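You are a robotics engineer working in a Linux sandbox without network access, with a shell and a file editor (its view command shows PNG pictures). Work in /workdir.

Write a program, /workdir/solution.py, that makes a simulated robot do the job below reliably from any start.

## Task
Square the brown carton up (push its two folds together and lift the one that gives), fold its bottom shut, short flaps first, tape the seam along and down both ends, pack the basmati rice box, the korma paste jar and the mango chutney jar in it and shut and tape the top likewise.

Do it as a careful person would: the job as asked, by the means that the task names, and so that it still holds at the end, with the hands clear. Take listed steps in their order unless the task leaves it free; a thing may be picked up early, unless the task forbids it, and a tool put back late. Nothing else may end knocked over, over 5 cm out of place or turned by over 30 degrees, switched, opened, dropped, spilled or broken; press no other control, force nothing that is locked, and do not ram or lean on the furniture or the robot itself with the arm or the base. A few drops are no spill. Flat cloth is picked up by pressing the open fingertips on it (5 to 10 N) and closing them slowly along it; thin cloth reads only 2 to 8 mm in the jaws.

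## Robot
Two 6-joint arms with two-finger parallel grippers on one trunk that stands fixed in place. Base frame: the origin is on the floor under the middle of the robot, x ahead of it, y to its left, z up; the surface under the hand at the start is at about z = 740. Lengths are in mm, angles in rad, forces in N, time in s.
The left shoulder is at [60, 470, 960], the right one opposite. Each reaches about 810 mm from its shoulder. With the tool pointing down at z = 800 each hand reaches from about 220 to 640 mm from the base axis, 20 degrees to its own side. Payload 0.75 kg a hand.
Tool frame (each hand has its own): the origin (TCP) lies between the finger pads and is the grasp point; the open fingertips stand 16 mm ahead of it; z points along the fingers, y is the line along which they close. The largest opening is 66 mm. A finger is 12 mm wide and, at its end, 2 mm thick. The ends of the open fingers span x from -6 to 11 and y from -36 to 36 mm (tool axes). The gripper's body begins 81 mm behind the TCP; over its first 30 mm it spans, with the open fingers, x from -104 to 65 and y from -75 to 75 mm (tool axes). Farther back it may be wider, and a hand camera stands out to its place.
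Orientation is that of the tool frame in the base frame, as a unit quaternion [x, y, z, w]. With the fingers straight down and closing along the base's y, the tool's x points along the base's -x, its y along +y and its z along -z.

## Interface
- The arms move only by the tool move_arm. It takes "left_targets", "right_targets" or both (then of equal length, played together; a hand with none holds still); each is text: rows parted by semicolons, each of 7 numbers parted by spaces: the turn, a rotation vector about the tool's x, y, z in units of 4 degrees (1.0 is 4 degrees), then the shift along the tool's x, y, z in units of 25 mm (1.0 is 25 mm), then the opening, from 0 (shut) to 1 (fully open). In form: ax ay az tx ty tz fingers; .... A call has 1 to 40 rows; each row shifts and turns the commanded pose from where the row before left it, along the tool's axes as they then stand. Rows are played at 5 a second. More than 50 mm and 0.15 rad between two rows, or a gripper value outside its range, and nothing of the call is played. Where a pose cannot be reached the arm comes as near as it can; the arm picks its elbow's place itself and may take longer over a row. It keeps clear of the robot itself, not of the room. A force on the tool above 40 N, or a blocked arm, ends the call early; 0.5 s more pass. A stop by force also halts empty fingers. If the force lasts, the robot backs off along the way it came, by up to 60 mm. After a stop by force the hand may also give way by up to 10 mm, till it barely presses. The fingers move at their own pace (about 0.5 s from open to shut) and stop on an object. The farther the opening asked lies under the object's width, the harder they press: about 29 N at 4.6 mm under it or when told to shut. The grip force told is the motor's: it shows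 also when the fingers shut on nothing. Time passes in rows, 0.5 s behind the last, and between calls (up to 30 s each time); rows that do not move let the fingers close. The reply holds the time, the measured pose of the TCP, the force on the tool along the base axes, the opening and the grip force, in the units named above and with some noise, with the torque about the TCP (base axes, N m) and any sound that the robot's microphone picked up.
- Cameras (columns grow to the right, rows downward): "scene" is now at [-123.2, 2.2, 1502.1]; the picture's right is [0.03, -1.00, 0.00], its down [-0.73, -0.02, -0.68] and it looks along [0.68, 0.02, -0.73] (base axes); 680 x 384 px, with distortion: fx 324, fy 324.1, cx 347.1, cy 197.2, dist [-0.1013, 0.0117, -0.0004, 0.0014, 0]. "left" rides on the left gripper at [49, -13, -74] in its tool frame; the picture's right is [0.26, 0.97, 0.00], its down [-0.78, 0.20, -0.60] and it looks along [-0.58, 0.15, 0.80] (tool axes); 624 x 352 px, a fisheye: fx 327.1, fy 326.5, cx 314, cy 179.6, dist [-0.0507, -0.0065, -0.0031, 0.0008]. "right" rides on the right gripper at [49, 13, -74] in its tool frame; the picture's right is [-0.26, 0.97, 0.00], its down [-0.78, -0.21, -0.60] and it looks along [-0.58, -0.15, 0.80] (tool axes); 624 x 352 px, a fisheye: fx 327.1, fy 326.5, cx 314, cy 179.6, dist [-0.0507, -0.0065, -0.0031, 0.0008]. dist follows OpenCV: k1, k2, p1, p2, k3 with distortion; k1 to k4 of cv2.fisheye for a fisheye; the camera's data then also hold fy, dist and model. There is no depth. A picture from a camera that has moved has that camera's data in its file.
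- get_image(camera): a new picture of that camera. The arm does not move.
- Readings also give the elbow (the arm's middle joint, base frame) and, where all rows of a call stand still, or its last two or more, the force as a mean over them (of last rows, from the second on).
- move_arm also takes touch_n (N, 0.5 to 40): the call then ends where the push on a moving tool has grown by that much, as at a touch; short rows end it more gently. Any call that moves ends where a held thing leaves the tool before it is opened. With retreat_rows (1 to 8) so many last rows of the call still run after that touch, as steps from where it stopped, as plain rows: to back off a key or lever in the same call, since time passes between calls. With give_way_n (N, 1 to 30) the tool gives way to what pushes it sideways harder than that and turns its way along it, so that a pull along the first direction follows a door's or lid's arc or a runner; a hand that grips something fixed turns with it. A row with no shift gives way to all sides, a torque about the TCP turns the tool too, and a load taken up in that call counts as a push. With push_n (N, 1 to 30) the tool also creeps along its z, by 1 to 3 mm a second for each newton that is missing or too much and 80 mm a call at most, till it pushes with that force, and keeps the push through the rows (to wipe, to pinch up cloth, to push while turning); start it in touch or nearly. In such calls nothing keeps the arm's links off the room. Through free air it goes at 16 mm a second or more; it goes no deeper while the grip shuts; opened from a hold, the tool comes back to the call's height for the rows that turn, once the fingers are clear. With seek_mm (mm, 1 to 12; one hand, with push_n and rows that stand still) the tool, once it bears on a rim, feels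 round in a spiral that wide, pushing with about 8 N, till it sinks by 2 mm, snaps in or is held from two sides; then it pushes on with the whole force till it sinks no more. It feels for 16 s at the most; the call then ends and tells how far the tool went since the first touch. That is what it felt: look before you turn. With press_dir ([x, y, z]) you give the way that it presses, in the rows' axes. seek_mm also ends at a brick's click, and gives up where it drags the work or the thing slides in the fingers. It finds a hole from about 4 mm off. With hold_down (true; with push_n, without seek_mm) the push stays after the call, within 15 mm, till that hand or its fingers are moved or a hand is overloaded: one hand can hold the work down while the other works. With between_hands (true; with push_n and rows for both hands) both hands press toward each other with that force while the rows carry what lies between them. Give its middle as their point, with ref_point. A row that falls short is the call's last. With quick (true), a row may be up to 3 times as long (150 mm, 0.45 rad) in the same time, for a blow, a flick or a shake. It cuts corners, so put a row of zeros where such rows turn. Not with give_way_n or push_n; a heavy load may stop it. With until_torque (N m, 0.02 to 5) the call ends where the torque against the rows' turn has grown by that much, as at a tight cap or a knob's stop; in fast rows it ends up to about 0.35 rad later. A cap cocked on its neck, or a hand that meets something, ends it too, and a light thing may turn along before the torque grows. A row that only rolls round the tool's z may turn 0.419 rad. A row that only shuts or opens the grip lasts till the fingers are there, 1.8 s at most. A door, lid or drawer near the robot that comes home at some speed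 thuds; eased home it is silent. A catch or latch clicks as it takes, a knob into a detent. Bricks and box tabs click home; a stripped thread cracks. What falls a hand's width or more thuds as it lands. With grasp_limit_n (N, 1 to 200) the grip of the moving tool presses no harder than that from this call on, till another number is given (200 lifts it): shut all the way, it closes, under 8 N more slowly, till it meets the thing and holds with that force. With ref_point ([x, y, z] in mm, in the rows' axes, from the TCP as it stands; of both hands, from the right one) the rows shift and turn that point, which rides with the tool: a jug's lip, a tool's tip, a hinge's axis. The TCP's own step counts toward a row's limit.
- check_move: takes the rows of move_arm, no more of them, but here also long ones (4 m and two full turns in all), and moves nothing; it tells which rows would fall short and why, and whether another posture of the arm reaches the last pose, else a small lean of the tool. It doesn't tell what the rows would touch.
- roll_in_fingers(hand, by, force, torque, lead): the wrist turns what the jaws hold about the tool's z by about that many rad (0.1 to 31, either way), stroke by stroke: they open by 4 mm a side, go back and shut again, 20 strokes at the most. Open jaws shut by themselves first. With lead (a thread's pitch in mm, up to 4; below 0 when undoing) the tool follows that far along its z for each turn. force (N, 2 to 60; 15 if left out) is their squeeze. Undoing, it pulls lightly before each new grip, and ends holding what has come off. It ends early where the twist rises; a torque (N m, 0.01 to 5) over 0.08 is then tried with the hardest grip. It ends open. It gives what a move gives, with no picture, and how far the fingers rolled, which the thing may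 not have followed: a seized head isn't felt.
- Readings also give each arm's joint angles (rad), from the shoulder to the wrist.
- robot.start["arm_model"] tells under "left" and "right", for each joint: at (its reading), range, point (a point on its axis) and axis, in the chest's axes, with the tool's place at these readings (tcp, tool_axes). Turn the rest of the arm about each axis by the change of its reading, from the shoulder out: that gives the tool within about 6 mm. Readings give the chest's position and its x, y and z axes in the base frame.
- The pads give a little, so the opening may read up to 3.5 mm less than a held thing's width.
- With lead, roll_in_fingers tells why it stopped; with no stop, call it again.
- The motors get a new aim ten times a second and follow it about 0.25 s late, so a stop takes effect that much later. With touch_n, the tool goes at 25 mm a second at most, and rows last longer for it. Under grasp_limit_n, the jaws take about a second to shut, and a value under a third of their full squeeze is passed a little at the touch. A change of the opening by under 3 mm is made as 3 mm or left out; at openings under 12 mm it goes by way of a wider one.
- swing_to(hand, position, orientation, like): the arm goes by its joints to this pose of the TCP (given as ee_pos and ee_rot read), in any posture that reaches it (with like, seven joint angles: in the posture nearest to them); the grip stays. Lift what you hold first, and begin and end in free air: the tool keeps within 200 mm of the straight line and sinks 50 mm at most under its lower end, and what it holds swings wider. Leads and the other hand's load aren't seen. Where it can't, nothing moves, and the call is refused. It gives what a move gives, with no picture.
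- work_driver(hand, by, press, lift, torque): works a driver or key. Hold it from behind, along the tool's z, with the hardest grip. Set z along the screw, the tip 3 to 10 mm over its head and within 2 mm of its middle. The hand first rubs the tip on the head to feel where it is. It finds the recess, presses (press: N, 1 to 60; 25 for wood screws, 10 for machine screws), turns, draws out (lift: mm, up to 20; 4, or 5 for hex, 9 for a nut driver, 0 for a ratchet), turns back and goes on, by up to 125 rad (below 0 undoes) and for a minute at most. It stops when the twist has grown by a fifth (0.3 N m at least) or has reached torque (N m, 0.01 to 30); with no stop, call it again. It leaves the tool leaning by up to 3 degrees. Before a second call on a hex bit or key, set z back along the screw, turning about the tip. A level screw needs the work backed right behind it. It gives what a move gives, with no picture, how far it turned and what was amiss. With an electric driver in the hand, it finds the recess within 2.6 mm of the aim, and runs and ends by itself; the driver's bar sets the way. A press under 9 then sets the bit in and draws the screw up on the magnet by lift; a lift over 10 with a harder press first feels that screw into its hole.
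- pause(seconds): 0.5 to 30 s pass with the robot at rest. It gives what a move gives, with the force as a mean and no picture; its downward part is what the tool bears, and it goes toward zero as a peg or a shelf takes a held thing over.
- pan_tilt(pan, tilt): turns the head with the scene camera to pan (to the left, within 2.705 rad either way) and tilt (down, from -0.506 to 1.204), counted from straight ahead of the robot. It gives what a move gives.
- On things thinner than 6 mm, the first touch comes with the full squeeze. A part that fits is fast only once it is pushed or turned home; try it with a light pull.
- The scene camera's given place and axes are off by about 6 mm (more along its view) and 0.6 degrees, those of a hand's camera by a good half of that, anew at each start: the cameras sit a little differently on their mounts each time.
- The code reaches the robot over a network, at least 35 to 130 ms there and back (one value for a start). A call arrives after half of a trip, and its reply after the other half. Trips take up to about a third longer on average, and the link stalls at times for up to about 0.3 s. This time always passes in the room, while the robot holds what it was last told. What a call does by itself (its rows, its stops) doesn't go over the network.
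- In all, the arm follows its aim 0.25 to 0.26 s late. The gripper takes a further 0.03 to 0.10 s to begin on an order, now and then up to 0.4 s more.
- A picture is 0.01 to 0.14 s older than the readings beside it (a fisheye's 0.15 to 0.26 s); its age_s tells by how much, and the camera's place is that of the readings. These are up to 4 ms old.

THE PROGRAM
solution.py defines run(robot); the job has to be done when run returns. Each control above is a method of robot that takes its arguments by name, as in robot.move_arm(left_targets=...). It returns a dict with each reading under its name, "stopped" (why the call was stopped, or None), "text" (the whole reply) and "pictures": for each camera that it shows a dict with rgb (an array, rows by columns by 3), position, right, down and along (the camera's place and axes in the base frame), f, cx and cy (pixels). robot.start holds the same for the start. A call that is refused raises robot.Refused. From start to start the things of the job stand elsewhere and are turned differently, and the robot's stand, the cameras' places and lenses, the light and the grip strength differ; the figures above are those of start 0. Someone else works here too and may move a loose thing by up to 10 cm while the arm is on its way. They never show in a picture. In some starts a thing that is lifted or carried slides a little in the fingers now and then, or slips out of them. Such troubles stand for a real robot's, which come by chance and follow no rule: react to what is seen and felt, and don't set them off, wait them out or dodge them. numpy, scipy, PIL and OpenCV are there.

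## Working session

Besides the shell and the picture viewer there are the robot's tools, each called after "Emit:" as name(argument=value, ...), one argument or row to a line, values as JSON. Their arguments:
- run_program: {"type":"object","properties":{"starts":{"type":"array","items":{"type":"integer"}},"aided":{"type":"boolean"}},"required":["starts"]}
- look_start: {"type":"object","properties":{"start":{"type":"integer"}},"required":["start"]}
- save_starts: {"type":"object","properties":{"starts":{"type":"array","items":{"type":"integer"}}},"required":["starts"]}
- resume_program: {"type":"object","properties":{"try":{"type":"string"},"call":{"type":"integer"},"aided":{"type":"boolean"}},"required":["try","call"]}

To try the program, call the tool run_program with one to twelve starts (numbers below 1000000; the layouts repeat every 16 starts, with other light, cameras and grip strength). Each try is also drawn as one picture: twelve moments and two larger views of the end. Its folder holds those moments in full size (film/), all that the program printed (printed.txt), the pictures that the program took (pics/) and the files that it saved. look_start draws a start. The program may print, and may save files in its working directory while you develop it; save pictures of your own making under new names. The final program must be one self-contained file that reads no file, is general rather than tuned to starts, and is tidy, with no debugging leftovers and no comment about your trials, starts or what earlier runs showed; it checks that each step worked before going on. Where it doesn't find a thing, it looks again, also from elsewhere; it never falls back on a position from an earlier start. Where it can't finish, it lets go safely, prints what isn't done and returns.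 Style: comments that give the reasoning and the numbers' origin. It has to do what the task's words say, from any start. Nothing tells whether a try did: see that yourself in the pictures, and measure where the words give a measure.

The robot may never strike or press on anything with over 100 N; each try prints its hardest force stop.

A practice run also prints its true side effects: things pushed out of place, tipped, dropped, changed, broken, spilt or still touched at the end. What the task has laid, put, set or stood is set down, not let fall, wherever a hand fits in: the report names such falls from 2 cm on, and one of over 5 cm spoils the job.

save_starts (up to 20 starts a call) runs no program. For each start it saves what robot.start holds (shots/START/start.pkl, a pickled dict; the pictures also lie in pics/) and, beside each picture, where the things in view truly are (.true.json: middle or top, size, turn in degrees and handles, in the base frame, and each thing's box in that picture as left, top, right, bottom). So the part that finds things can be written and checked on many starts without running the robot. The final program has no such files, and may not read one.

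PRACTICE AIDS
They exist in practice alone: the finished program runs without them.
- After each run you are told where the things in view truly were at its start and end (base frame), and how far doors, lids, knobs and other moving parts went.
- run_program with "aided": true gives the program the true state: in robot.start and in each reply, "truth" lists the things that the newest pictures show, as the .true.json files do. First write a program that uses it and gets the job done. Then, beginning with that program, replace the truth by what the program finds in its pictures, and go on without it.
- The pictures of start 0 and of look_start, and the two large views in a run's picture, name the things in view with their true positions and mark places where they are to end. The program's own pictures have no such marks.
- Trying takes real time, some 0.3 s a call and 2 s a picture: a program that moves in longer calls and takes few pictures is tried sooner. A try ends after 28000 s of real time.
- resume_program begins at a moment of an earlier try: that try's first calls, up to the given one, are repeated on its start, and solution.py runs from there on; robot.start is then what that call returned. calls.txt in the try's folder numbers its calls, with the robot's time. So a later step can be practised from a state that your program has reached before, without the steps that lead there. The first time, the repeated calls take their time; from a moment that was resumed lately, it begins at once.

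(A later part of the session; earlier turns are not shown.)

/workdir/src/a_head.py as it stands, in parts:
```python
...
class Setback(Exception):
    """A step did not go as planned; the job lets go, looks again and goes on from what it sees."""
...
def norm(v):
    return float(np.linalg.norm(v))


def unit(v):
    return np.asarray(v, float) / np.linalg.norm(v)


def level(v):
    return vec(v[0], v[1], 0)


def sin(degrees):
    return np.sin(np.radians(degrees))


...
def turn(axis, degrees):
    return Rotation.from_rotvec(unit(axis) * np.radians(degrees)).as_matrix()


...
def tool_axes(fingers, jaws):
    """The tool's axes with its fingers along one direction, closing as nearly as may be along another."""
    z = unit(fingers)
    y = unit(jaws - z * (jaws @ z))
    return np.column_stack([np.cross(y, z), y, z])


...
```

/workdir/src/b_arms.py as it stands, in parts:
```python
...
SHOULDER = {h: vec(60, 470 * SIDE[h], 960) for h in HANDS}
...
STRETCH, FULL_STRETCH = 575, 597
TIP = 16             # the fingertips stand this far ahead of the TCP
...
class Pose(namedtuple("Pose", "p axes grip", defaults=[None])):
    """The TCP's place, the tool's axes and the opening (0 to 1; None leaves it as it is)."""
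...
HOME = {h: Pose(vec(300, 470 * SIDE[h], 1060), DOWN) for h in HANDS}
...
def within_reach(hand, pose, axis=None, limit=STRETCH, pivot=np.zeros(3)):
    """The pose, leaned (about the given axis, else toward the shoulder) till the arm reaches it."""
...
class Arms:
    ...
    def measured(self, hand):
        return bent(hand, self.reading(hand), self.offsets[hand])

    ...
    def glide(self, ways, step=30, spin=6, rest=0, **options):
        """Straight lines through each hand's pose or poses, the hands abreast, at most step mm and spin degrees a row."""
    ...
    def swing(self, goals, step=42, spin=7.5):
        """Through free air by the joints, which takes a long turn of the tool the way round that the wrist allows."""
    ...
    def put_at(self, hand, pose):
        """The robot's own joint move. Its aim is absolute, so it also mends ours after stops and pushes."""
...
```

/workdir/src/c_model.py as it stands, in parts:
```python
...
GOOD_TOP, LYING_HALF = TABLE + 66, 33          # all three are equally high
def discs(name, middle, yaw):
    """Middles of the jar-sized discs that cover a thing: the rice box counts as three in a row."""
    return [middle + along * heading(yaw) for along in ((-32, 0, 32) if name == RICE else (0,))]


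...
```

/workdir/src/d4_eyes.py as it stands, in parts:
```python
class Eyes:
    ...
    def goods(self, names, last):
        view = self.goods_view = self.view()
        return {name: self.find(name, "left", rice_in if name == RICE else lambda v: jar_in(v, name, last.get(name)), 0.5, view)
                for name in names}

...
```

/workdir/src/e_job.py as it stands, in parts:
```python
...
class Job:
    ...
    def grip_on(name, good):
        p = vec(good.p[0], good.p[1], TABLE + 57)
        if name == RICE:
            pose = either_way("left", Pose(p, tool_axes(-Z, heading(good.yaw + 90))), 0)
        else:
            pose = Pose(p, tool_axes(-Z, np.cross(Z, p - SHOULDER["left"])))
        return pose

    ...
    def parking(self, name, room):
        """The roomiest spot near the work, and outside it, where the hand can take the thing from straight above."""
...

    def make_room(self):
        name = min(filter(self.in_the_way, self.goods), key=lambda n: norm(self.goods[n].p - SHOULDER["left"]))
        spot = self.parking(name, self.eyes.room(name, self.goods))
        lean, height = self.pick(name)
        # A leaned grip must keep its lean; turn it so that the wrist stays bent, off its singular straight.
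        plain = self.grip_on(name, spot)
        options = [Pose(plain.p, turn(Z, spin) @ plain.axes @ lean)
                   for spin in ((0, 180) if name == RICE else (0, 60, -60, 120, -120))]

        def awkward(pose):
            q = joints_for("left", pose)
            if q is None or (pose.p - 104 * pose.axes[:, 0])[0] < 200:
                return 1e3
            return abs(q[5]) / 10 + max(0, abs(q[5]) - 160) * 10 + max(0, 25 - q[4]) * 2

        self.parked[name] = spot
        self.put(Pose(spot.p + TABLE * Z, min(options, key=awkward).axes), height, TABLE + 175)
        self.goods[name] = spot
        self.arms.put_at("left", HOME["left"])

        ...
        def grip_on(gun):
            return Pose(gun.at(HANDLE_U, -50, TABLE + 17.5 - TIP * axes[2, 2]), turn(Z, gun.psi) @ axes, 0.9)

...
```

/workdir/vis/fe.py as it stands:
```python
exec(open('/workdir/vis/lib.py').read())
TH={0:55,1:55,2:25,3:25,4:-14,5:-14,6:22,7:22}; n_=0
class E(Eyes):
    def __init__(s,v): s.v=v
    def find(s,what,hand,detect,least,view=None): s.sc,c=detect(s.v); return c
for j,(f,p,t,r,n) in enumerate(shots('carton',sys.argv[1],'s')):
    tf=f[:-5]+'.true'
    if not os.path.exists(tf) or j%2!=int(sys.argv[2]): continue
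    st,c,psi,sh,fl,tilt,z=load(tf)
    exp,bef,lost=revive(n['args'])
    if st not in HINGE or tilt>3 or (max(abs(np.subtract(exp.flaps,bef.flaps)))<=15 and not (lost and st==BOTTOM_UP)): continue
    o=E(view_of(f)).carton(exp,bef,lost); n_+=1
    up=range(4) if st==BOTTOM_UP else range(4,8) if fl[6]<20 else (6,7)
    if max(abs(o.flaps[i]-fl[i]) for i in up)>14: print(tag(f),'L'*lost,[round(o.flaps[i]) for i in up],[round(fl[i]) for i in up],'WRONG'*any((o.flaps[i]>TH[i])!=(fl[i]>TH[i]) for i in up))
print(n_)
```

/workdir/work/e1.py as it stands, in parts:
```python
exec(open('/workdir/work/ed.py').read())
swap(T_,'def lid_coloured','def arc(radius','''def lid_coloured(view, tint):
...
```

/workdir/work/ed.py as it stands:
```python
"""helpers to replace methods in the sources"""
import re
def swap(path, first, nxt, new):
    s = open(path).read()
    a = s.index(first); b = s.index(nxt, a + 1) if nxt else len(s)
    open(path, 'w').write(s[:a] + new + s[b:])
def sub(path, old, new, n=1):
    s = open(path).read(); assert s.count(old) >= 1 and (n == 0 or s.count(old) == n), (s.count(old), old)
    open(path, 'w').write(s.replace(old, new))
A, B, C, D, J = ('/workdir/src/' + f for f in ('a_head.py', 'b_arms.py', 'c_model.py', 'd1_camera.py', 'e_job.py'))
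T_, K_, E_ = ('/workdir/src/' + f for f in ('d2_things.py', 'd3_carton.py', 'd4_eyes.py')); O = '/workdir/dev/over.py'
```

```bash
cd /workdir && awk '/^def room_in/,/^def newly_in|^def gun_in/' src/d2_things.py | head -50; cat work/tip5.py | head -30
```

```text
def room_in(view, name, goods):
    """A function that tells how far points on the table are from anything but bare pine and the good of that name."""
    step, (x0, y0) = 3, (120, -60)
    x, y = np.mgrid[x0:760:step, y0:640:step]
    table = np.dstack([x, y, np.full(x.shape, TABLE)])
    tint = view.sample(tints(view), table)
    bright = view.sample(np.log(blurred(view.rgb[..., 1], 0.6) + 10), table)
    # Wooden things have the table's colour, but unlike its grain, their edges also run away from the robot.
    edgy = abs(cv2.Sobel(blurred(bright, 1), cv2.CV_32F, 1, 0, scale=1 / 8))
    # Where the light is too much for the camera, pine looks pale, too.
    pale = (tint.sum(-1) < -0.3) & (view.sample(view.rgb[..., 0], table) < 245)
    taken = (tint.sum(-1) > 0.33) | pale | (edgy > 0.055) | (bright < np.median(bright) - 1)
    # The red candles stand in a holder of pine, which reaches some 25 mm beyond them.
    taken |= ndimage.binary_dilation(coloured(tint, RED) > 0.5, iterations=8)
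    own = np.vstack([arc(JAR_RADIUS + 9, z) + middle for middle in discs(name, *goods[name]) for z in (TABLE, GOOD_TOP)])
    hidden = cv2.convexHull(np.int32((view.onto(own, TABLE * Z, Z)[:, 1::-1] - (y0, x0)) / step))
    taken = ndimage.binary_opening(cv2.fillConvexPoly(np.uint8(taken), hidden, 0), np.ones((2, 2)))
    # In the shade, the rice box's white side has the table's colour.
    for other in set(goods) - {name}:
        for middle in discs(other, *goods[other]):
            taken |= np.hypot(x - middle[0], y - middle[1]) < JAR_RADIUS + 2
    # Knots in the wood are smaller than 400 square mm.
    labels, _ = ndimage.label(taken, np.ones((3, 3)))
    room = step * ndimage.distance_transform_edt(~taken | (np.bincount(labels.ravel())[labels] * step ** 2 < 400))
    return lambda points: read_off(room, (points[:, 1::-1] - (y0, x0)) / step)

RNG = np.random.default_rng()
def truth_of(s, name):
    r = s.arms.call('get_image', camera='scene'); T = r['truth']
    t = next((x for x in T if x['name'] == TNAME[name]), TRUTH[TNAME[name]]); c = vec(*t['centre'])
    if name == RICE: return Good(level(c), t['yaw']), t['tilt']
    lid = min((vec(*x['centre']) for x in T if x['name'] == 'lid'), key=lambda p: norm(p - c), default=c)
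    return Good(level(c), bearing(lid - c)), t['tilt']

def knock(s, name):
    arms = s.arms; g = s.goods[name]; lean, height = s.pick(name)
    arms.glide({'left': arms.raised('left', TABLE + 175)}, step=15)
    for k in range(300):
        yaw = RNG.uniform(-180, 180); p = g.p + unit(level(SHOULDER['left'] - g.p)) * k / 5
        low = Pose(p + (TABLE + 68) * Z, tool_axes(-Z, heading(yaw + 90)) @ lean).turned(heading(yaw if name == RICE else yaw + 90), RNG.choice([50, -50]))
        qs = [joints_for('left', low.shifted(z * Z - b * low.axes[:, 2]), 580) for z in (0, 120) for b in (0, 45)]
        if all(q is not None and abs(q[5]) < 150 and abs(q[3]) < 100 and 20 < q[4] < 110 and q[1] < 66 for q in qs) and (low.p - 250 * low.axes[:, 2])[0] > 230 and low.axes[2, 2] < -0.6: break
    high = low.shifted(120 * Z); back = -45 * low.axes[:, 2]
    arms.swing({'left': high}, step=25); arms.glide({'left': low}, step=12, rest=1); arms.grip({'left': 1}); s.good_rest = None
    arms.glide({'left': [low.shifted(back), high.shifted(back), high]}, step=12)
    raise Setback('knocked ' + name)
TODO = list(GOODS) * 2
def tipping(s):
    if not TODO: raise Enough
    s.tries.clear(); name = TODO.pop(0); s.goods = s.eyes.goods(GOODS, s.goods); knock(s, name)
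Job.tipping = tipping
_next = Job.next_step
Job.next_step = lambda s: _next(s) if not s.arms.offsets['left'].any() or s.astray else s.tipping
_lying_in = lying_in
def lying_in(view, name, near):
```

```bash
cd /workdir && python3 - <<'E'
exec(open('/workdir/work/ed.py').read())
sub(J,'''    def make_room(self):
        name = min(filter(self.in_the_way, self.goods), key=lambda n: norm(self.goods[n].p - SHOULDER["left"]))
        spot = self.parking(name, self.eyes.room(name, self.goods))
''','''    def beyond_grasp(self, name):
        """Leaned sideways by more than 26 degrees, the open jaws no longer fit over it."""
        with suppress(Setback):
            return abs(within_reach("left", self.grip_on(name, self.goods[name]), pivot=TIP * Z).axes[2, 1]) > sin(26)
        return True

    def draw_nearer(self, name, room):
        """Slides a good along the roomiest way by the fingertips on its top. Drawn by one end, the box also swings into line."""
        arms, good = self.arms, self.goods[name]
        toward, middles = unit(level(SHOULDER["left"] - good.p)), np.array(discs(name, *good))
        way = max((turn(Z, spin) @ toward for spin in (0, 20, -20, 40, -40)),
                  key=lambda way: min(45, *room(middles + 40 * way), *room(middles + 80 * way)))
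        tip = level(middles[np.argmax(middles @ toward)]) + GOOD_TOP * Z

        def on_top(ahead, up):
            pose = Pose(tip + ahead * way + (up + TIP) * Z, tool_axes(-Z, toward), 0)
            return within_reach("left", pose, limit=FULL_STRETCH - 10, pivot=TIP * Z)

        self.handled, hover = name, on_top(0, 35)
        arms.swing({"left": on_top(40, 150)})
        arms.glide({"left": hover}, step=15, rest=1)
        arms.glide({"left": on_top(0, 0)}, step=5, rest=1)
        if arms.measured("left").p[2] < on_top(0, -8).p[2]:
            raise Setback(f"the {name} is not under the fingertips")
        arms.glide({"left": [on_top(80, 4), on_top(80, 130)]}, step=6)
        arms.put_at("left", HOME["left"])
        self.handled, self.goods[name] = None, good._replace(p=good.p + 70 * way)

    def make_room(self):
        name = min(filter(self.in_the_way, self.goods), key=lambda n: norm(self.goods[n].p - SHOULDER["left"]))
        room = self.eyes.room(name, self.goods)
        if self.beyond_grasp(name):
            return self.draw_nearer(name, room)
        spot = self.parking(name, room)
''')
E
sleep 420; cat /tmp/a /tmp/b | sed 's/, /,/g' | sort | paste - - | cut -c1-130; ./bld from=153_start86@104 stop=fetch loud=make_room:2
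```

```text
(no output)
```

Emit:
resume_program(
  try="153_start86",
  call=104,
  aided=true,
)

```text
start 86: the program ran to its end; ended at 234 s after 54 calls; force stops 0; side effects: none; picture: runs/156_start86/film.png
truly, at the start (base frame, mm): brown carton middle [445.0, -205.0, 742.0], turned -90.0 degrees; basmati rice box middle [490.0, -28.0, 773.0], turned -100.0 degrees; brown carton inside top [400.0, -205.0, 818.0], turned -90.0 degrees; korma paste jar middle [604.0, 99.0, 773.0], turned 142.0 degrees; mango chutney jar middle [493.0, 167.0, 773.0], turned 62.0 degrees; lid middle [493.0, 167.0, 802.0], turned 62.0 degrees; gold star middle [445.0, 245.0, 777.0], turned -90.0 degrees; wooden bead middle [380.0, 306.0, 752.0], turned 90.0 degrees; brown carton left bottom flap middle [360.0, -170.0, 748.0], turned to 0.0 degrees (shut 90.0, open 0.0); brown carton front bottom flap middle [356.0, -205.0, 742.0], turned to 0.0 degrees (shut 90.0, open 0.0); lid middle [604.0, 99.0, 802.0], turned 142.0 degrees; brown carton left wall middle [445.0, -170.0, 748.0], turned to 2.0 degrees (shut 90.0, open 0.0); red candle middle [532.0, 273.0, 773.0], turned 90.0 degrees; wooden bead middle [442.0, 337.0, 752.0], turned 90.0 degrees; wooden bead middle [380.0, 368.0, 752.0], turned 90.0 degrees; white candle middle [532.0, 318.0, 773.0], turned 90.0 degrees
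truly, at the end (base frame, mm): brown carton middle [445.0, -205.0, 742.0], turned -90.0 degrees; basmati rice box middle [288.0, 239.0, 773.0], turned 92.0 degrees; brown carton inside top [400.0, -205.0, 818.0], turned -90.0 degrees; korma paste jar middle [372.0, 223.0, 773.0], turned -163.0 degrees; mango chutney jar middle [493.0, 167.0, 773.0], turned 62.0 degrees; wooden bead middle [380.0, 430.0, 752.0], turned 90.0 degrees; brown carton back bottom flap middle [356.0, -355.0, 751.0], turned to 0.0 degrees (shut 90.0, open 0.0); wooden bead middle [380.0, 368.0, 752.0], turned 90.0 degrees; wooden bead middle [442.0, 399.0, 752.0], turned 90.0 degrees; wooden bead middle [380.0, 306.0, 752.0], turned 90.0 degrees; brown carton back wall middle [445.0, -355.0, 751.0], turned to 178.0 degrees (shut 90.0, open 0.0); lid middle [372.0, 223.0, 802.0], turned -163.0 degrees; wooden bead middle [442.0, 337.0, 752.0], turned 90.0 degrees; red tape gun middle [454.0, -621.0, 769.0], turned 10.0 degrees; red candle middle [532.0, 408.0, 773.0], turned 90.0 degrees; red tree stand middle [485.0, 610.0, 855.0], turned -90.0 degrees
truly, parts that move: brown carton left bottom flap turns from 90 (shut) to 0 (open) degrees: 0 at the start, 0 to 0 on the way, 0 at the end; brown carton front bottom flap turns from 90 (shut) to 0 (open) degrees: 0 at the start, 0 to 0 on the way, 0 at the end; brown carton left wall turns from 90 (shut) to 0 (open) degrees: 2 at the start, 2 to 2 on the way, 2 at the end; brown carton back bottom flap turns from 90 (shut) to 0 (open) degrees: 0 at the start, 0 to 0 on the way, 0 at the end; brown carton back wall turns from 90 (shut) to 0 (open) degrees: 178 at the start, 178 to 178 on the way, 178 at the end; brown carton left top flap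 turns from 90 (shut) to 0 (open) degrees: 0 at the start, 0 to 0 on the way, 0 at the end; brown carton front top flap turns from 90 (shut) to 0 (open) degrees: 0 at the start, 0 to 0 on the way, 0 at the end; brown carton back top flap turns from 90 (shut) to 0 (open) degrees: 0 at the start, 0 to 0 on the way, 0 at the end
```

```bash
cd /workdir && ./st; ./sl 86 7 8 | grep -v score | cut -c1-150 | head -34; cat /tmp/a /tmp/b | sed 's/, /,/g' | sort | paste - - | cut -c1-130 | grep "WRONG\|^[0-9]*\s"
```

```text
## 156_start86 7:room 8:room enough 
== 7 make_room @104 t=173 real 102
 [107] room 0.1s: 
 [108] l [558 43 955] e[-3 1 -15] F[-14 12 -2] | (445,-205) 0 lw=2
 [110] l [587 18 842] e[-3 3 -12] F[-8 7 1] | (445,-205) 0 lw=2
 [112] l [591 16 822] e[1 1 2] F[0 1 9] | (445,-205) 0 lw=2
 [114] l [532 69 922] e[-2 2 -29] F[0 0 -6] | (445,-205) -0 lw=2
 [116] l [302 469 1056] e[-232 402 105] F[7 -1 2] | 
-- @117
 [118] carton 0.3s: lying [452.5 -208.7] psi 0.2 sh 2 flaps [0 0 0 0 0 0 0 0] | err [-3.7 7.5] 0.2 true sh 2 [0 0 0 0 0 0 0 0] tilt 0
 [119] goods 0.3s: r [533. 30.5 0. ] 82 err [10. 4.5] 0 z 773 tilt 0 | k [386. 223. 0.] 0 err [14. 0.] 0 z 773 tilt 0 | m [498. 167. 0.] 0 err [5. 0.]
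== 8 make_room @117 t=193 real 119
 [120] room 0.1s: 
 [121] l [525 34 976] e[-4 -1 -10] F[-13 12 -3] w65.9 | (445,-205) 0 lw=2
 [123] l [526 36 843] e[-3 2 -10] F[-14 14 0] w65.9 | (445,-205) 0 lw=2
 [125] good_under_hand 0.5s: r [529.5 24. -0.5] 82 err [6.5 -2. ] 0 z 773 tilt 0
 [126] l [526 29 843] e[-3 3 -11] F[-14 14 0] w65.9 | (445,-205) -0 lw=2
 [128] l [527 28 813] e[-1 2 -7] F[-4 3 3] w65.9 | (445,-205) -0 lw=2
 [130] l [528 28 799] e[-1 2 -7] F[4 -3 4] w65.9 | (445,-205) -0 lw=2
 [132] l [528 28 799] e[-1 2 -7] F[6 -4 6] w49.7 | (445,-205) -0 lw=2
 [134] l [524 29 876] e[-5 3 -39] F[4 -5 -9] w47.2 | (445,-205) 0 lw=2
 [136] l [299 236 905] e[-1 0 -10] F[8 -8 -5] w45.9 | (445,-205) 0 
 [138] l [299 237 872] e[-1 1 -2] F[0 -1 2] w45.9 | (445,-205) 0 
 [140] l [299 236 826] e[-1 0 -3] F[0 -1 1] w45.9 | (445,-205) 0 
 [142] l [299 237 809] e[-1 1 -3] F[1 -2 2] w45.9 | (445,-205) 0 
 [144] l [300 237 806] e[0 1 -1] F[0 0 5] w45.9 | (445,-205) 0 
 [146] l [300 237 805] e[0 1 2] F[-1 1 12] w45.8 | (445,-205) 0 
 [148] l [300 237 805] e[0 1 6] F[-4 4 23] w45.8 | (445,-205) 0 
 [150] l [298 236 799] e[-2 -2 -1] F[-1 -1 7] w56.4 | (445,-205) 0 
 [152] l [296 239 902] e[-4 2 -13] F[1 0 -6] w56.8 | (445,-205) 0 
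 [154] l [301 469 1056] e[1 232 141] F[6 1 4] w56.8 | 
-- @155
 [156] carton 0.3s: lying [452.6 -208.7] psi 0.5 sh 2 flaps [0 0 0 0 0 0 0 0] | err [-3.7 7.6] 0.5 true sh 2 [0 0 0 0 0 0 0 0] tilt 0
 [157] goods 0.3s: r [296.8 244. 0. ] 95 err [8.8 5. ] 3 z 773 tilt 0 | k [380. 223. 0.] 0 err [8. 0.] 0 z 773 tilt 0 | m [495. 169. 0.] 0 err [2. 2.]
 [158] gun 0.1s: [459.8 -621.6] 9 err [5.8 -0.6] -1
133s43/197s L [72,20,0,0] [6,22,-9,-1] WRONG	133s43/206s L [76,20,0,0] [6,22,-9,-1] WRONG
133s43/215s L [100,24,0,0] [6,22,-9,-1] WRONG	136s58/228s  [90,90,88,64] [90,90,90,90] 
170	
```

```bash
cd /workdir && python3 - <<'E'
exec(open('/workdir/work/ed.py').read())
sub(J,'"""Slides a good along the roomiest way by the fingertips on its top. Drawn by one end, the box also swings into line."""','"""Slides a good 80 mm toward the arm, along the roomiest way, by the fingertips pressed on its top."""')
E
sleep 60; pgrep -f fe.py | wc -l; cat /tmp/a /tmp/b | sed 's/, /,/g' | grep "WRONG\|^[0-9]*$"; ./bld
```

```text
0
133s43/197s L [72,20,0,0] [6,22,-9,-1] WRONG
133s43/215s L [100,24,0,0] [6,22,-9,-1] WRONG
170
133s43/206s L [76,20,0,0] [6,22,-9,-1] WRONG
156
```

Emit:
run_program(
  starts=[104,105,106,107,108,109,110,111,112,113,114,115],
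  aided=true,
)

```text
start 104: the program ran to its end; ended at 146 s after 107 calls; force stops 0; side effects: kit chutney was dropped, not set down; picture: runs/157_start104/film.png
truly, at the start (base frame, mm): basmati rice box middle [599.0, 126.0, 773.0], turned 9.0 degrees; brown carton inside top [396.0, -111.0, 818.0], turned -117.0 degrees; korma paste jar middle [477.0, 81.0, 773.0], turned 10.0 degrees; mango chutney jar middle [314.0, 87.0, 773.0], turned -32.0 degrees; lid middle [314.0, 87.0, 802.0], turned -32.0 degrees; lid middle [477.0, 81.0, 802.0], turned 10.0 degrees; brown carton front bottom flap middle [357.0, -90.0, 742.0], turned to 0.0 degrees (shut 90.0, open 0.0); brown carton left bottom flap middle [376.0, -61.0, 748.0], turned to 0.0 degrees (shut 90.0, open 0.0); brown carton back bottom flap middle [288.0, -224.0, 751.0], turned to 0.0 degrees (shut 90.0, open 0.0); brown carton left wall middle [452.0, -100.0, 748.0], turned to 2.0 degrees (shut 90.0, open 0.0); brown carton back wall middle [367.0, -264.0, 751.0], turned to 178.0 degrees (shut 90.0, open 0.0); gold star middle [445.0, 295.0, 777.0], turned -90.0 degrees; brown carton left top flap middle [527.0, -139.0, 748.0], turned to 0.0 degrees (shut 90.0, open 0.0); brown carton front top flap middle [515.0, -172.0, 742.0], turned to 0.0 degrees (shut 90.0, open 0.0); wooden bead middle [380.0, 356.0, 752.0], turned 90.0 degrees; brown carton back top flap middle [446.0, -305.0, 751.0], turned to 0.0 degrees (shut 90.0, open 0.0)
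truly, at the end (base frame, mm): basmati rice box middle [599.0, 126.0, 773.0], turned 9.0 degrees; brown carton inside top [396.0, -111.0, 818.0], turned -117.0 degrees; korma paste jar middle [477.0, 81.0, 773.0], turned 10.0 degrees; mango chutney jar middle [-39.0, 217.0, 72.0], turned -96.0 degrees; lid middle [477.0, 81.0, 802.0], turned 10.0 degrees; brown carton left bottom flap middle [376.0, -61.0, 748.0], turned to 0.0 degrees (shut 90.0, open 0.0); red tape gun middle [438.0, -500.0, 769.0], turned 15.0 degrees; brown carton front bottom flap middle [357.0, -90.0, 742.0], turned to 0.0 degrees (shut 90.0, open 0.0); brown carton left wall middle [452.0, -100.0, 748.0], turned to 2.0 degrees (shut 90.0, open 0.0); brown carton right wall middle [351.0, -296.0, 744.0], turned to 2.0 degrees (shut 90.0, open 0.0); brown carton right top flap middle [426.0, -334.0, 744.0], turned to -0.0 degrees (shut 90.0, open 0.0); brown carton back wall middle [367.0, -264.0, 751.0], turned to 178.0 degrees (shut 90.0, open 0.0); gold star middle [445.0, 295.0, 777.0], turned -90.0 degrees; brown carton back top flap middle [446.0, -305.0, 751.0], turned to 0.0 degrees (shut 90.0, open 0.0); brown carton right bottom flap middle [275.0, -257.0, 744.0], turned to -0.0 degrees (shut 90.0, open 0.0); brown carton back bottom flap middle [288.0, -224.0, 751.0], turned to 0.0 degrees (shut 90.0, open 0.0)
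truly, parts that move: brown carton front bottom flap turns from 90 (shut) to 0 (open) degrees: 0 at the start, 0 to 0 on the way, 0 at the end; brown carton left bottom flap turns from 90 (shut) to 0 (open) degrees: 0 at the start, 0 to 0 on the way, 0 at the end; brown carton back bottom flap turns from 90 (shut) to 0 (open) degrees: 0 at the start, 0 to 0 on the way, 0 at the end; brown carton left wall turns from 90 (shut) to 0 (open) degrees: 2 at the start, 2 to 2 on the way, 2 at the end; brown carton back wall turns from 90 (shut) to 0 (open) degrees: 178 at the start, 178 to 178 on the way, 178 at the end; brown carton left top flap turns from 90 (shut) to 0 (open) degrees: 0 at the start, 0 to 0 on the way, 0 at the end; brown carton front top flap turns from 90 (shut) to 0 (open) degrees: 0 at the start, 0 to 0 on the way, 0 at the end; brown carton back top flap turns from 90 (shut) to 0 (open) degrees: 0 at the start, 0 to 0 on the way, 0 at the end

start 105: the program ran to its end; ended at 1069 s after 499 calls; force stops 0; side effects: none; picture: runs/157_start105/film.png
truly, at the start (base frame, mm): brown carton middle [466.0, -97.0, 742.0], turned -109.0 degrees; basmati rice box middle [588.0, 188.0, 773.0], turned -128.0 degrees; brown carton inside top [424.0, -82.0, 818.0], turned -109.0 degrees; korma paste jar middle [471.0, 199.0, 773.0], turned 116.0 degrees; mango chutney jar middle [387.0, 139.0, 773.0], turned -82.0 degrees; lid middle [387.0, 139.0, 802.0], turned -82.0 degrees; lid middle [471.0, 199.0, 802.0], turned 116.0 degrees; brown carton back bottom flap middle [333.0, -209.0, 751.0], turned to 0.0 degrees (shut 90.0, open 0.0); brown carton front bottom flap middle [382.0, -67.0, 742.0], turned to 0.0 degrees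 (shut 90.0, open 0.0); brown carton left bottom flap middle [398.0, -35.0, 748.0], turned to 0.0 degrees (shut 90.0, open 0.0); brown carton back wall middle [417.0, -238.0, 751.0], turned to 178.0 degrees (shut 90.0, open 0.0); brown carton left wall middle [478.0, -63.0, 748.0], turned to 2.0 degrees (shut 90.0, open 0.0); gold star middle [445.0, 395.0, 777.0], turned -90.0 degrees; brown carton back top flap middle [501.0, -267.0, 751.0], turned to 0.0 degrees (shut 90.0, open 0.0); brown carton front top flap middle [550.0, -126.0, 742.0], turned to 0.0 degrees (shut 90.0, open 0.0); brown carton left top flap middle [558.0, -91.0, 748.0], turned to 0.0 degrees (shut 90.0, open 0.0)
truly, at the end (base frame, mm): brown carton middle [395.0, 18.0, 792.0], turned -31.0 degrees; wooden bead middle [380.0, 456.0, 752.0], turned 90.0 degrees; wooden bead middle [380.0, 518.0, 752.0], turned 90.0 degrees; gold star middle [445.0, 395.0, 777.0], turned -90.0 degrees; wooden bead middle [380.0, 580.0, 752.0], turned 90.0 degrees; wooden bead middle [442.0, 487.0, 752.0], turned 90.0 degrees; red tape gun middle [464.0, -449.0, 769.0], turned 15.0 degrees; wooden bead middle [442.0, 549.0, 752.0], turned 90.0 degrees; white candle middle [532.0, 468.0, 773.0], turned 90.0 degrees; white candle middle [532.0, 513.0, 773.0], turned 90.0 degrees; red candle middle [532.0, 423.0, 773.0], turned 90.0 degrees; red candle middle [532.0, 558.0, 773.0], turned 90.0 degrees; white candle middle [577.0, 468.0, 773.0], turned 90.0 degrees; red candle middle [577.0, 513.0, 773.0], turned 90.0 degrees; white candle middle [577.0, 423.0, 773.0], turned 90.0 degrees; candle holder middle [555.0, 490.0, 748.0], turned -90.0 degrees
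truly, parts that move: brown carton back bottom flap turns from 90 (shut) to 0 (open) degrees: 0 at the start, -3.1 to 90.7 on the way, 90 at the end; brown carton front bottom flap turns from 90 (shut) to 0 (open) degrees: 0 at the start, -0.3 to 90.6 on the way, 90 at the end; brown carton left bottom flap turns from 90 (shut) to 0 (open) degrees: 0 at the start, -0.1 to 151.6 on the way, 90 at the end; brown carton back wall turns from 90 (shut) to 0 (open) degrees: 178 at the start, 45 to 178 on the way, 91 at the end; brown carton left wall turns from 90 (shut) to 0 (open) degrees: 2 at the start, 2 to 135 on the way, 89 at the end; brown carton back top flap turns from 90 (shut) to 0 (open) degrees: 0 at the start, -81.9 to 90.6 on the way, 90.2 at the end; brown carton front top flap turns from 90 (shut) to 0 (open) degrees: 0 at the start, -74.2 to 90.4 on the way, 90.3 at the end; brown carton left top flap turns from 90 (shut) to 0 (open) degrees: 0 at the start, -71 to 110.3 on the way, 90 at the end

start 106: the program ran to its end; ended at 1000 s after 454 calls; force stops 0; side effects: none; picture: runs/157_start106/film.png
truly, at the start (base frame, mm): brown carton middle [445.0, -55.0, 742.0], turned -90.0 degrees; basmati rice box middle [572.0, 280.0, 773.0], turned 40.0 degrees; brown carton inside top [400.0, -55.0, 818.0], turned -90.0 degrees; korma paste jar middle [610.0, 165.0, 773.0], turned 123.0 degrees; mango chutney jar middle [447.0, 241.0, 773.0], turned -113.0 degrees; lid middle [447.0, 241.0, 802.0], turned -113.0 degrees; brown carton left bottom flap middle [360.0, -20.0, 748.0], turned to 0.0 degrees (shut 90.0, open 0.0); brown carton front bottom flap middle [356.0, -55.0, 742.0], turned to 0.0 degrees (shut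 90.0, open 0.0); brown carton left wall middle [445.0, -20.0, 748.0], turned to 2.0 degrees (shut 90.0, open 0.0); brown carton back bottom flap middle [356.0, -205.0, 751.0], turned to 0.0 degrees (shut 90.0, open 0.0); brown carton back wall middle [445.0, -205.0, 751.0], turned to 178.0 degrees (shut 90.0, open 0.0); brown carton left top flap middle [530.0, -20.0, 748.0], turned to 0.0 degrees (shut 90.0, open 0.0); brown carton front top flap middle [534.0, -55.0, 742.0], turned to 0.0 degrees (shut 90.0, open 0.0); gold star middle [445.0, 395.0, 777.0], turned -90.0 degrees; lid middle [610.0, 165.0, 802.0], turned 123.0 degrees; brown carton back top flap middle [534.0, -205.0, 751.0], turned to 0.0 degrees (shut 90.0, open 0.0)
truly, at the end (base frame, mm): brown carton middle [390.0, 13.0, 792.0], turned -31.0 degrees; wooden bead middle [380.0, 456.0, 752.0], turned 90.0 degrees; wooden bead middle [380.0, 518.0, 752.0], turned 90.0 degrees; gold star middle [445.0, 395.0, 777.0], turned -90.0 degrees; wooden bead middle [380.0, 580.0, 752.0], turned 90.0 degrees; wooden bead middle [442.0, 487.0, 752.0], turned 90.0 degrees; red tape gun middle [462.0, -468.0, 769.0], turned 11.0 degrees; wooden bead middle [442.0, 549.0, 752.0], turned 90.0 degrees; white candle middle [532.0, 468.0, 773.0], turned 90.0 degrees; white candle middle [532.0, 513.0, 773.0], turned 90.0 degrees; red candle middle [532.0, 423.0, 773.0], turned 90.0 degrees; red candle middle [532.0, 558.0, 773.0], turned 90.0 degrees; white candle middle [577.0, 468.0, 773.0], turned 90.0 degrees; red candle middle [577.0, 513.0, 773.0], turned 90.0 degrees; white candle middle [577.0, 423.0, 773.0], turned 90.0 degrees; candle holder middle [555.0, 490.0, 748.0], turned -90.0 degrees
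truly, parts that move: brown carton left bottom flap turns from 90 (shut) to 0 (open) degrees: 0 at the start, 0 to 151.1 on the way, 89.7 at the end; brown carton front bottom flap turns from 90 (shut) to 0 (open) degrees: 0 at the start, -0.2 to 90.4 on the way, 90 at the end; brown carton left wall turns from 90 (shut) to 0 (open) degrees: 2 at the start, 2 to 135 on the way, 87.4 at the end; brown carton back bottom flap turns from 90 (shut) to 0 (open) degrees: 0 at the start, -3.1 to 90.4 on the way, 90 at the end; brown carton back wall turns from 90 (shut) to 0 (open) degrees: 178 at the start, 45 to 178 on the way, 92.6 at the end; brown carton left top flap turns from 90 (shut) to 0 (open) degrees: 0 at the start, -74.6 to 110.2 on the way, 90 at the end; brown carton front top flap turns from 90 (shut) to 0 (open) degrees: 0 at the start, -74.5 to 90.3 on the way, 90.3 at the end; brown carton back top flap turns from 90 (shut) to 0 (open) degrees: 0 at the start, -77.2 to 90.4 on the way, 90.2 at the end

start 107: the program ran to its end; ended at 996 s after 460 calls; force stops 0; side effects: none; picture: runs/157_start107/film.png
truly, at the start (base frame, mm): basmati rice box middle [507.0, 96.0, 773.0], turned 36.0 degrees; brown carton inside top [320.0, -178.0, 818.0], turned -69.0 degrees; korma paste jar middle [386.0, 29.0, 773.0], turned -58.0 degrees; mango chutney jar middle [531.0, 242.0, 773.0], turned -148.0 degrees; brown carton left wall middle [349.0, -129.0, 748.0], turned to 2.0 degrees (shut 90.0, open 0.0); brown carton left bottom flap middle [270.0, -159.0, 748.0], turned to 0.0 degrees (shut 90.0, open 0.0); brown carton front bottom flap middle [279.0, -194.0, 742.0], turned to 0.0 degrees (shut 90.0, open 0.0);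 lid middle [386.0, 29.0, 802.0], turned -58.0 degrees; brown carton left top flap middle [429.0, -99.0, 748.0], turned to 0.0 degrees (shut 90.0, open 0.0); brown carton front top flap middle [445.0, -130.0, 742.0], turned to 0.0 degrees (shut 90.0, open 0.0); red tree stand middle [485.0, 660.0, 855.0], turned -90.0 degrees; brown carton back wall middle [415.0, -302.0, 751.0], turned to 178.0 degrees (shut 90.0, open 0.0); brown carton back bottom flap middle [332.0, -334.0, 751.0], turned to 0.0 degrees (shut 90.0, open 0.0); brown carton back top flap middle [498.0, -270.0, 751.0], turned to 0.0 degrees (shut 90.0, open 0.0); wooden bead middle [380.0, 480.0, 752.0], turned 90.0 degrees; wooden bead middle [442.0, 449.0, 752.0], turned 90.0 degrees
truly, at the end (base frame, mm): brown carton middle [385.0, 23.0, 792.0], turned -29.0 degrees; wooden bead middle [380.0, 480.0, 752.0], turned 90.0 degrees; wooden bead middle [380.0, 418.0, 752.0], turned 90.0 degrees; wooden bead middle [380.0, 356.0, 752.0], turned 90.0 degrees; wooden bead middle [442.0, 449.0, 752.0], turned 90.0 degrees; wooden bead middle [442.0, 387.0, 752.0], turned 90.0 degrees; red tape gun middle [490.0, -538.0, 769.0], turned 2.0 degrees; gold star middle [445.0, 295.0, 777.0], turned -90.0 degrees; red candle middle [532.0, 458.0, 773.0], turned 90.0 degrees; white candle middle [532.0, 413.0, 773.0], turned 90.0 degrees; white candle middle [532.0, 368.0, 773.0], turned 90.0 degrees; red tree stand middle [485.0, 660.0, 855.0], turned -90.0 degrees; red candle middle [532.0, 323.0, 773.0], turned 90.0 degrees; red candle middle [577.0, 458.0, 773.0], turned 90.0 degrees; red candle middle [577.0, 413.0, 773.0], turned 90.0 degrees; candle holder middle [555.0, 390.0, 748.0], turned -90.0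 degrees
truly, parts that move: brown carton left wall turns from 90 (shut) to 0 (open) degrees: 2 at the start, 2 to 135 on the way, 88.2 at the end; brown carton left bottom flap turns from 90 (shut) to 0 (open) degrees: 0 at the start, 0 to 150.8 on the way, 89.7 at the end; brown carton front bottom flap turns from 90 (shut) to 0 (open) degrees: 0 at the start, -1.4 to 90.6 on the way, 90 at the end; brown carton left top flap turns from 90 (shut) to 0 (open) degrees: 0 at the start, -74.9 to 109.7 on the way, 90 at the end; brown carton front top flap turns from 90 (shut) to 0 (open) degrees: 0 at the start, -76 to 90.3 on the way, 90.3 at the end; brown carton back wall turns from 90 (shut) to 0 (open) degrees: 178 at the start, 45 to 178 on the way, 91.8 at the end; brown carton back bottom flap turns from 90 (shut) to 0 (open) degrees: 0 at the start, -2.7 to 90.6 on the way, 90 at the end; brown carton back top flap turns from 90 (shut) to 0 (open) degrees: 0 at the start, -78.1 to 90.4 on the way, 90.2 at the end

start 108: the program ran to its end; ended at 1058 s after 478 calls; force stops 0; side effects: none; picture: runs/157_start108/film.png
truly, at the start (base frame, mm): brown carton middle [445.0, -205.0, 742.0], turned -90.0 degrees; basmati rice box middle [308.0, 101.0, 773.0], turned 82.0 degrees; brown carton inside top [400.0, -205.0, 818.0], turned -90.0 degrees; korma paste jar middle [505.0, 160.0, 773.0], turned 32.0 degrees; mango chutney jar middle [455.0, 0.0, 773.0], turned -84.0 degrees; brown carton back bottom flap middle [356.0, -355.0, 751.0], turned to 0.0 degrees (shut 90.0, open 0.0); brown carton back wall middle [445.0, -355.0, 751.0], turned to 178.0 degrees (shut 90.0, open 0.0); brown carton front bottom flap middle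 [356.0, -205.0, 742.0], turned to 0.0 degrees (shut 90.0, open 0.0); lid middle [455.0, 0.0, 802.0], turned -84.0 degrees; brown carton left bottom flap middle [360.0, -170.0, 748.0], turned to 0.0 degrees (shut 90.0, open 0.0); brown carton left wall middle [445.0, -170.0, 748.0], turned to 2.0 degrees (shut 90.0, open 0.0); brown carton back top flap middle [534.0, -355.0, 751.0], turned to 0.0 degrees (shut 90.0, open 0.0); lid middle [505.0, 160.0, 802.0], turned 32.0 degrees; brown carton front top flap middle [534.0, -205.0, 742.0], turned to 0.0 degrees (shut 90.0, open 0.0); brown carton left top flap middle [530.0, -170.0, 748.0], turned to 0.0 degrees (shut 90.0, open 0.0); gold star middle [445.0, 245.0, 777.0], turned -90.0 degrees
truly, at the end (base frame, mm): brown carton middle [391.0, 13.0, 792.0], turned -31.0 degrees; wooden bead middle [380.0, 430.0, 752.0], turned 90.0 degrees; wooden bead middle [380.0, 368.0, 752.0], turned 90.0 degrees; wooden bead middle [442.0, 399.0, 752.0], turned 90.0 degrees; wooden bead middle [380.0, 306.0, 752.0], turned 90.0 degrees; wooden bead middle [442.0, 337.0, 752.0], turned 90.0 degrees; red tape gun middle [457.0, -628.0, 769.0], turned 15.0 degrees; red candle middle [532.0, 408.0, 773.0], turned 90.0 degrees; red tree stand middle [485.0, 610.0, 855.0], turned -90.0 degrees; white candle middle [532.0, 363.0, 773.0], turned 90.0 degrees; gold star middle [445.0, 245.0, 777.0], turned -90.0 degrees; white candle middle [532.0, 318.0, 773.0], turned 90.0 degrees; red candle middle [577.0, 408.0, 773.0], turned 90.0 degrees; red candle middle [577.0, 363.0, 773.0], turned 90.0 degrees; red candle middle [532.0, 273.0, 773.0], turned 90.0 degrees; candle holder middle [555.0, 340.0, 748.0], turned -90.0 degrees
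truly, parts that move: brown carton back bottom flap turns from 90 (shut) to 0 (open) degrees: 0 at the start, -2.5 to 90.4 on the way, 90 at the end; brown carton back wall turns from 90 (shut) to 0 (open) degrees: 178 at the start, 45 to 178 on the way, 92.6 at the end; brown carton front bottom flap turns from 90 (shut) to 0 (open) degrees: 0 at the start, 0 to 90.4 on the way, 90 at the end; brown carton left bottom flap turns from 90 (shut) to 0 (open) degrees: 0 at the start, 0 to 150.3 on the way, 90 at the end; brown carton left wall turns from 90 (shut) to 0 (open) degrees: 2 at the start, 2 to 135 on the way, 87.4 at the end; brown carton back top flap turns from 90 (shut) to 0 (open) degrees: 0 at the start, -79.6 to 90.4 on the way, 90.2 at the end; brown carton front top flap turns from 90 (shut) to 0 (open) degrees: 0 at the start, -72.8 to 90.3 on the way, 90.3 at the end; brown carton left top flap turns from 90 (shut) to 0 (open) degrees: 0 at the start, -72.8 to 110.7 on the way, 90 at the end

start 109: the program ran to its end; ended at 981 s after 448 calls; force stops 0; side effects: none; picture: runs/157_start109/film.png
truly, at the start (base frame, mm): brown carton middle [445.0, -55.0, 742.0], turned -90.0 degrees; basmati rice box middle [524.0, 259.0, 773.0], turned -13.0 degrees; brown carton inside top [400.0, -55.0, 818.0], turned -90.0 degrees; korma paste jar middle [334.0, 209.0, 773.0], turned 10.0 degrees; mango chutney jar middle [411.0, 149.0, 773.0], turned 101.0 degrees; lid middle [334.0, 209.0, 802.0], turned 10.0 degrees; lid middle [411.0, 149.0, 802.0], turned 101.0 degrees; brown carton front bottom flap middle [356.0, -55.0, 742.0], turned to 0.0 degrees (shut 90.0, open 0.0); brown carton left bottom flap middle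 [360.0, -20.0, 748.0], turned to 0.0 degrees (shut 90.0, open 0.0); brown carton back bottom flap middle [356.0, -205.0, 751.0], turned to 0.0 degrees (shut 90.0, open 0.0); brown carton left wall middle [445.0, -20.0, 748.0], turned to 2.0 degrees (shut 90.0, open 0.0); brown carton back wall middle [445.0, -205.0, 751.0], turned to 178.0 degrees (shut 90.0, open 0.0); gold star middle [445.0, 395.0, 777.0], turned -90.0 degrees; wooden bead middle [380.0, 456.0, 752.0], turned 90.0 degrees; brown carton left top flap middle [530.0, -20.0, 748.0], turned to 0.0 degrees (shut 90.0, open 0.0); brown carton front top flap middle [534.0, -55.0, 742.0], turned to 0.0 degrees (shut 90.0, open 0.0)
truly, at the end (base frame, mm): brown carton middle [393.0, 15.0, 792.0], turned -32.0 degrees; wooden bead middle [380.0, 456.0, 752.0], turned 90.0 degrees; wooden bead middle [380.0, 518.0, 752.0], turned 90.0 degrees; gold star middle [445.0, 395.0, 777.0], turned -90.0 degrees; wooden bead middle [380.0, 580.0, 752.0], turned 90.0 degrees; wooden bead middle [442.0, 487.0, 752.0], turned 90.0 degrees; red tape gun middle [459.0, -470.0, 769.0], turned 10.0 degrees; wooden bead middle [442.0, 549.0, 752.0], turned 90.0 degrees; white candle middle [532.0, 468.0, 773.0], turned 90.0 degrees; white candle middle [532.0, 513.0, 773.0], turned 90.0 degrees; red candle middle [532.0, 423.0, 773.0], turned 90.0 degrees; red candle middle [532.0, 558.0, 773.0], turned 90.0 degrees; white candle middle [577.0, 468.0, 773.0], turned 90.0 degrees; red candle middle [577.0, 513.0, 773.0], turned 90.0 degrees; white candle middle [577.0, 423.0, 773.0], turned 90.0 degrees; candle holder middle [555.0, 490.0, 748.0], turned -90.0 degrees
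truly, parts that move: brown carton front bottom flap turns from 90 (shut) to 0 (open) degrees: 0 at the start, -0.2 to 90.5 on the way, 90 at the end; brown carton left bottom flap turns from 90 (shut) to 0 (open) degrees: 0 at the start, 0 to 151.4 on the way, 90 at the end; brown carton back bottom flap turns from 90 (shut) to 0 (open) degrees: 0 at the start, -2.7 to 90.6 on the way, 90 at the end; brown carton left wall turns from 90 (shut) to 0 (open) degrees: 2 at the start, 2 to 135 on the way, 89 at the end; brown carton back wall turns from 90 (shut) to 0 (open) degrees: 178 at the start, 45 to 178 on the way, 91 at the end; brown carton left top flap turns from 90 (shut) to 0 (open) degrees: 0 at the start, -70.7 to 108.2 on the way, 90 at the end; brown carton front top flap turns from 90 (shut) to 0 (open) degrees: 0 at the start, -75.6 to 90.3 on the way, 90.3 at the end; brown carton back top flap turns from 90 (shut) to 0 (open) degrees: 0 at the start, -77.7 to 90.5 on the way, 90.2 at the end

start 110: the program ran to its end; ended at 1077 s after 481 calls; force stops 0; side effects: none; picture: runs/157_start110/film.png
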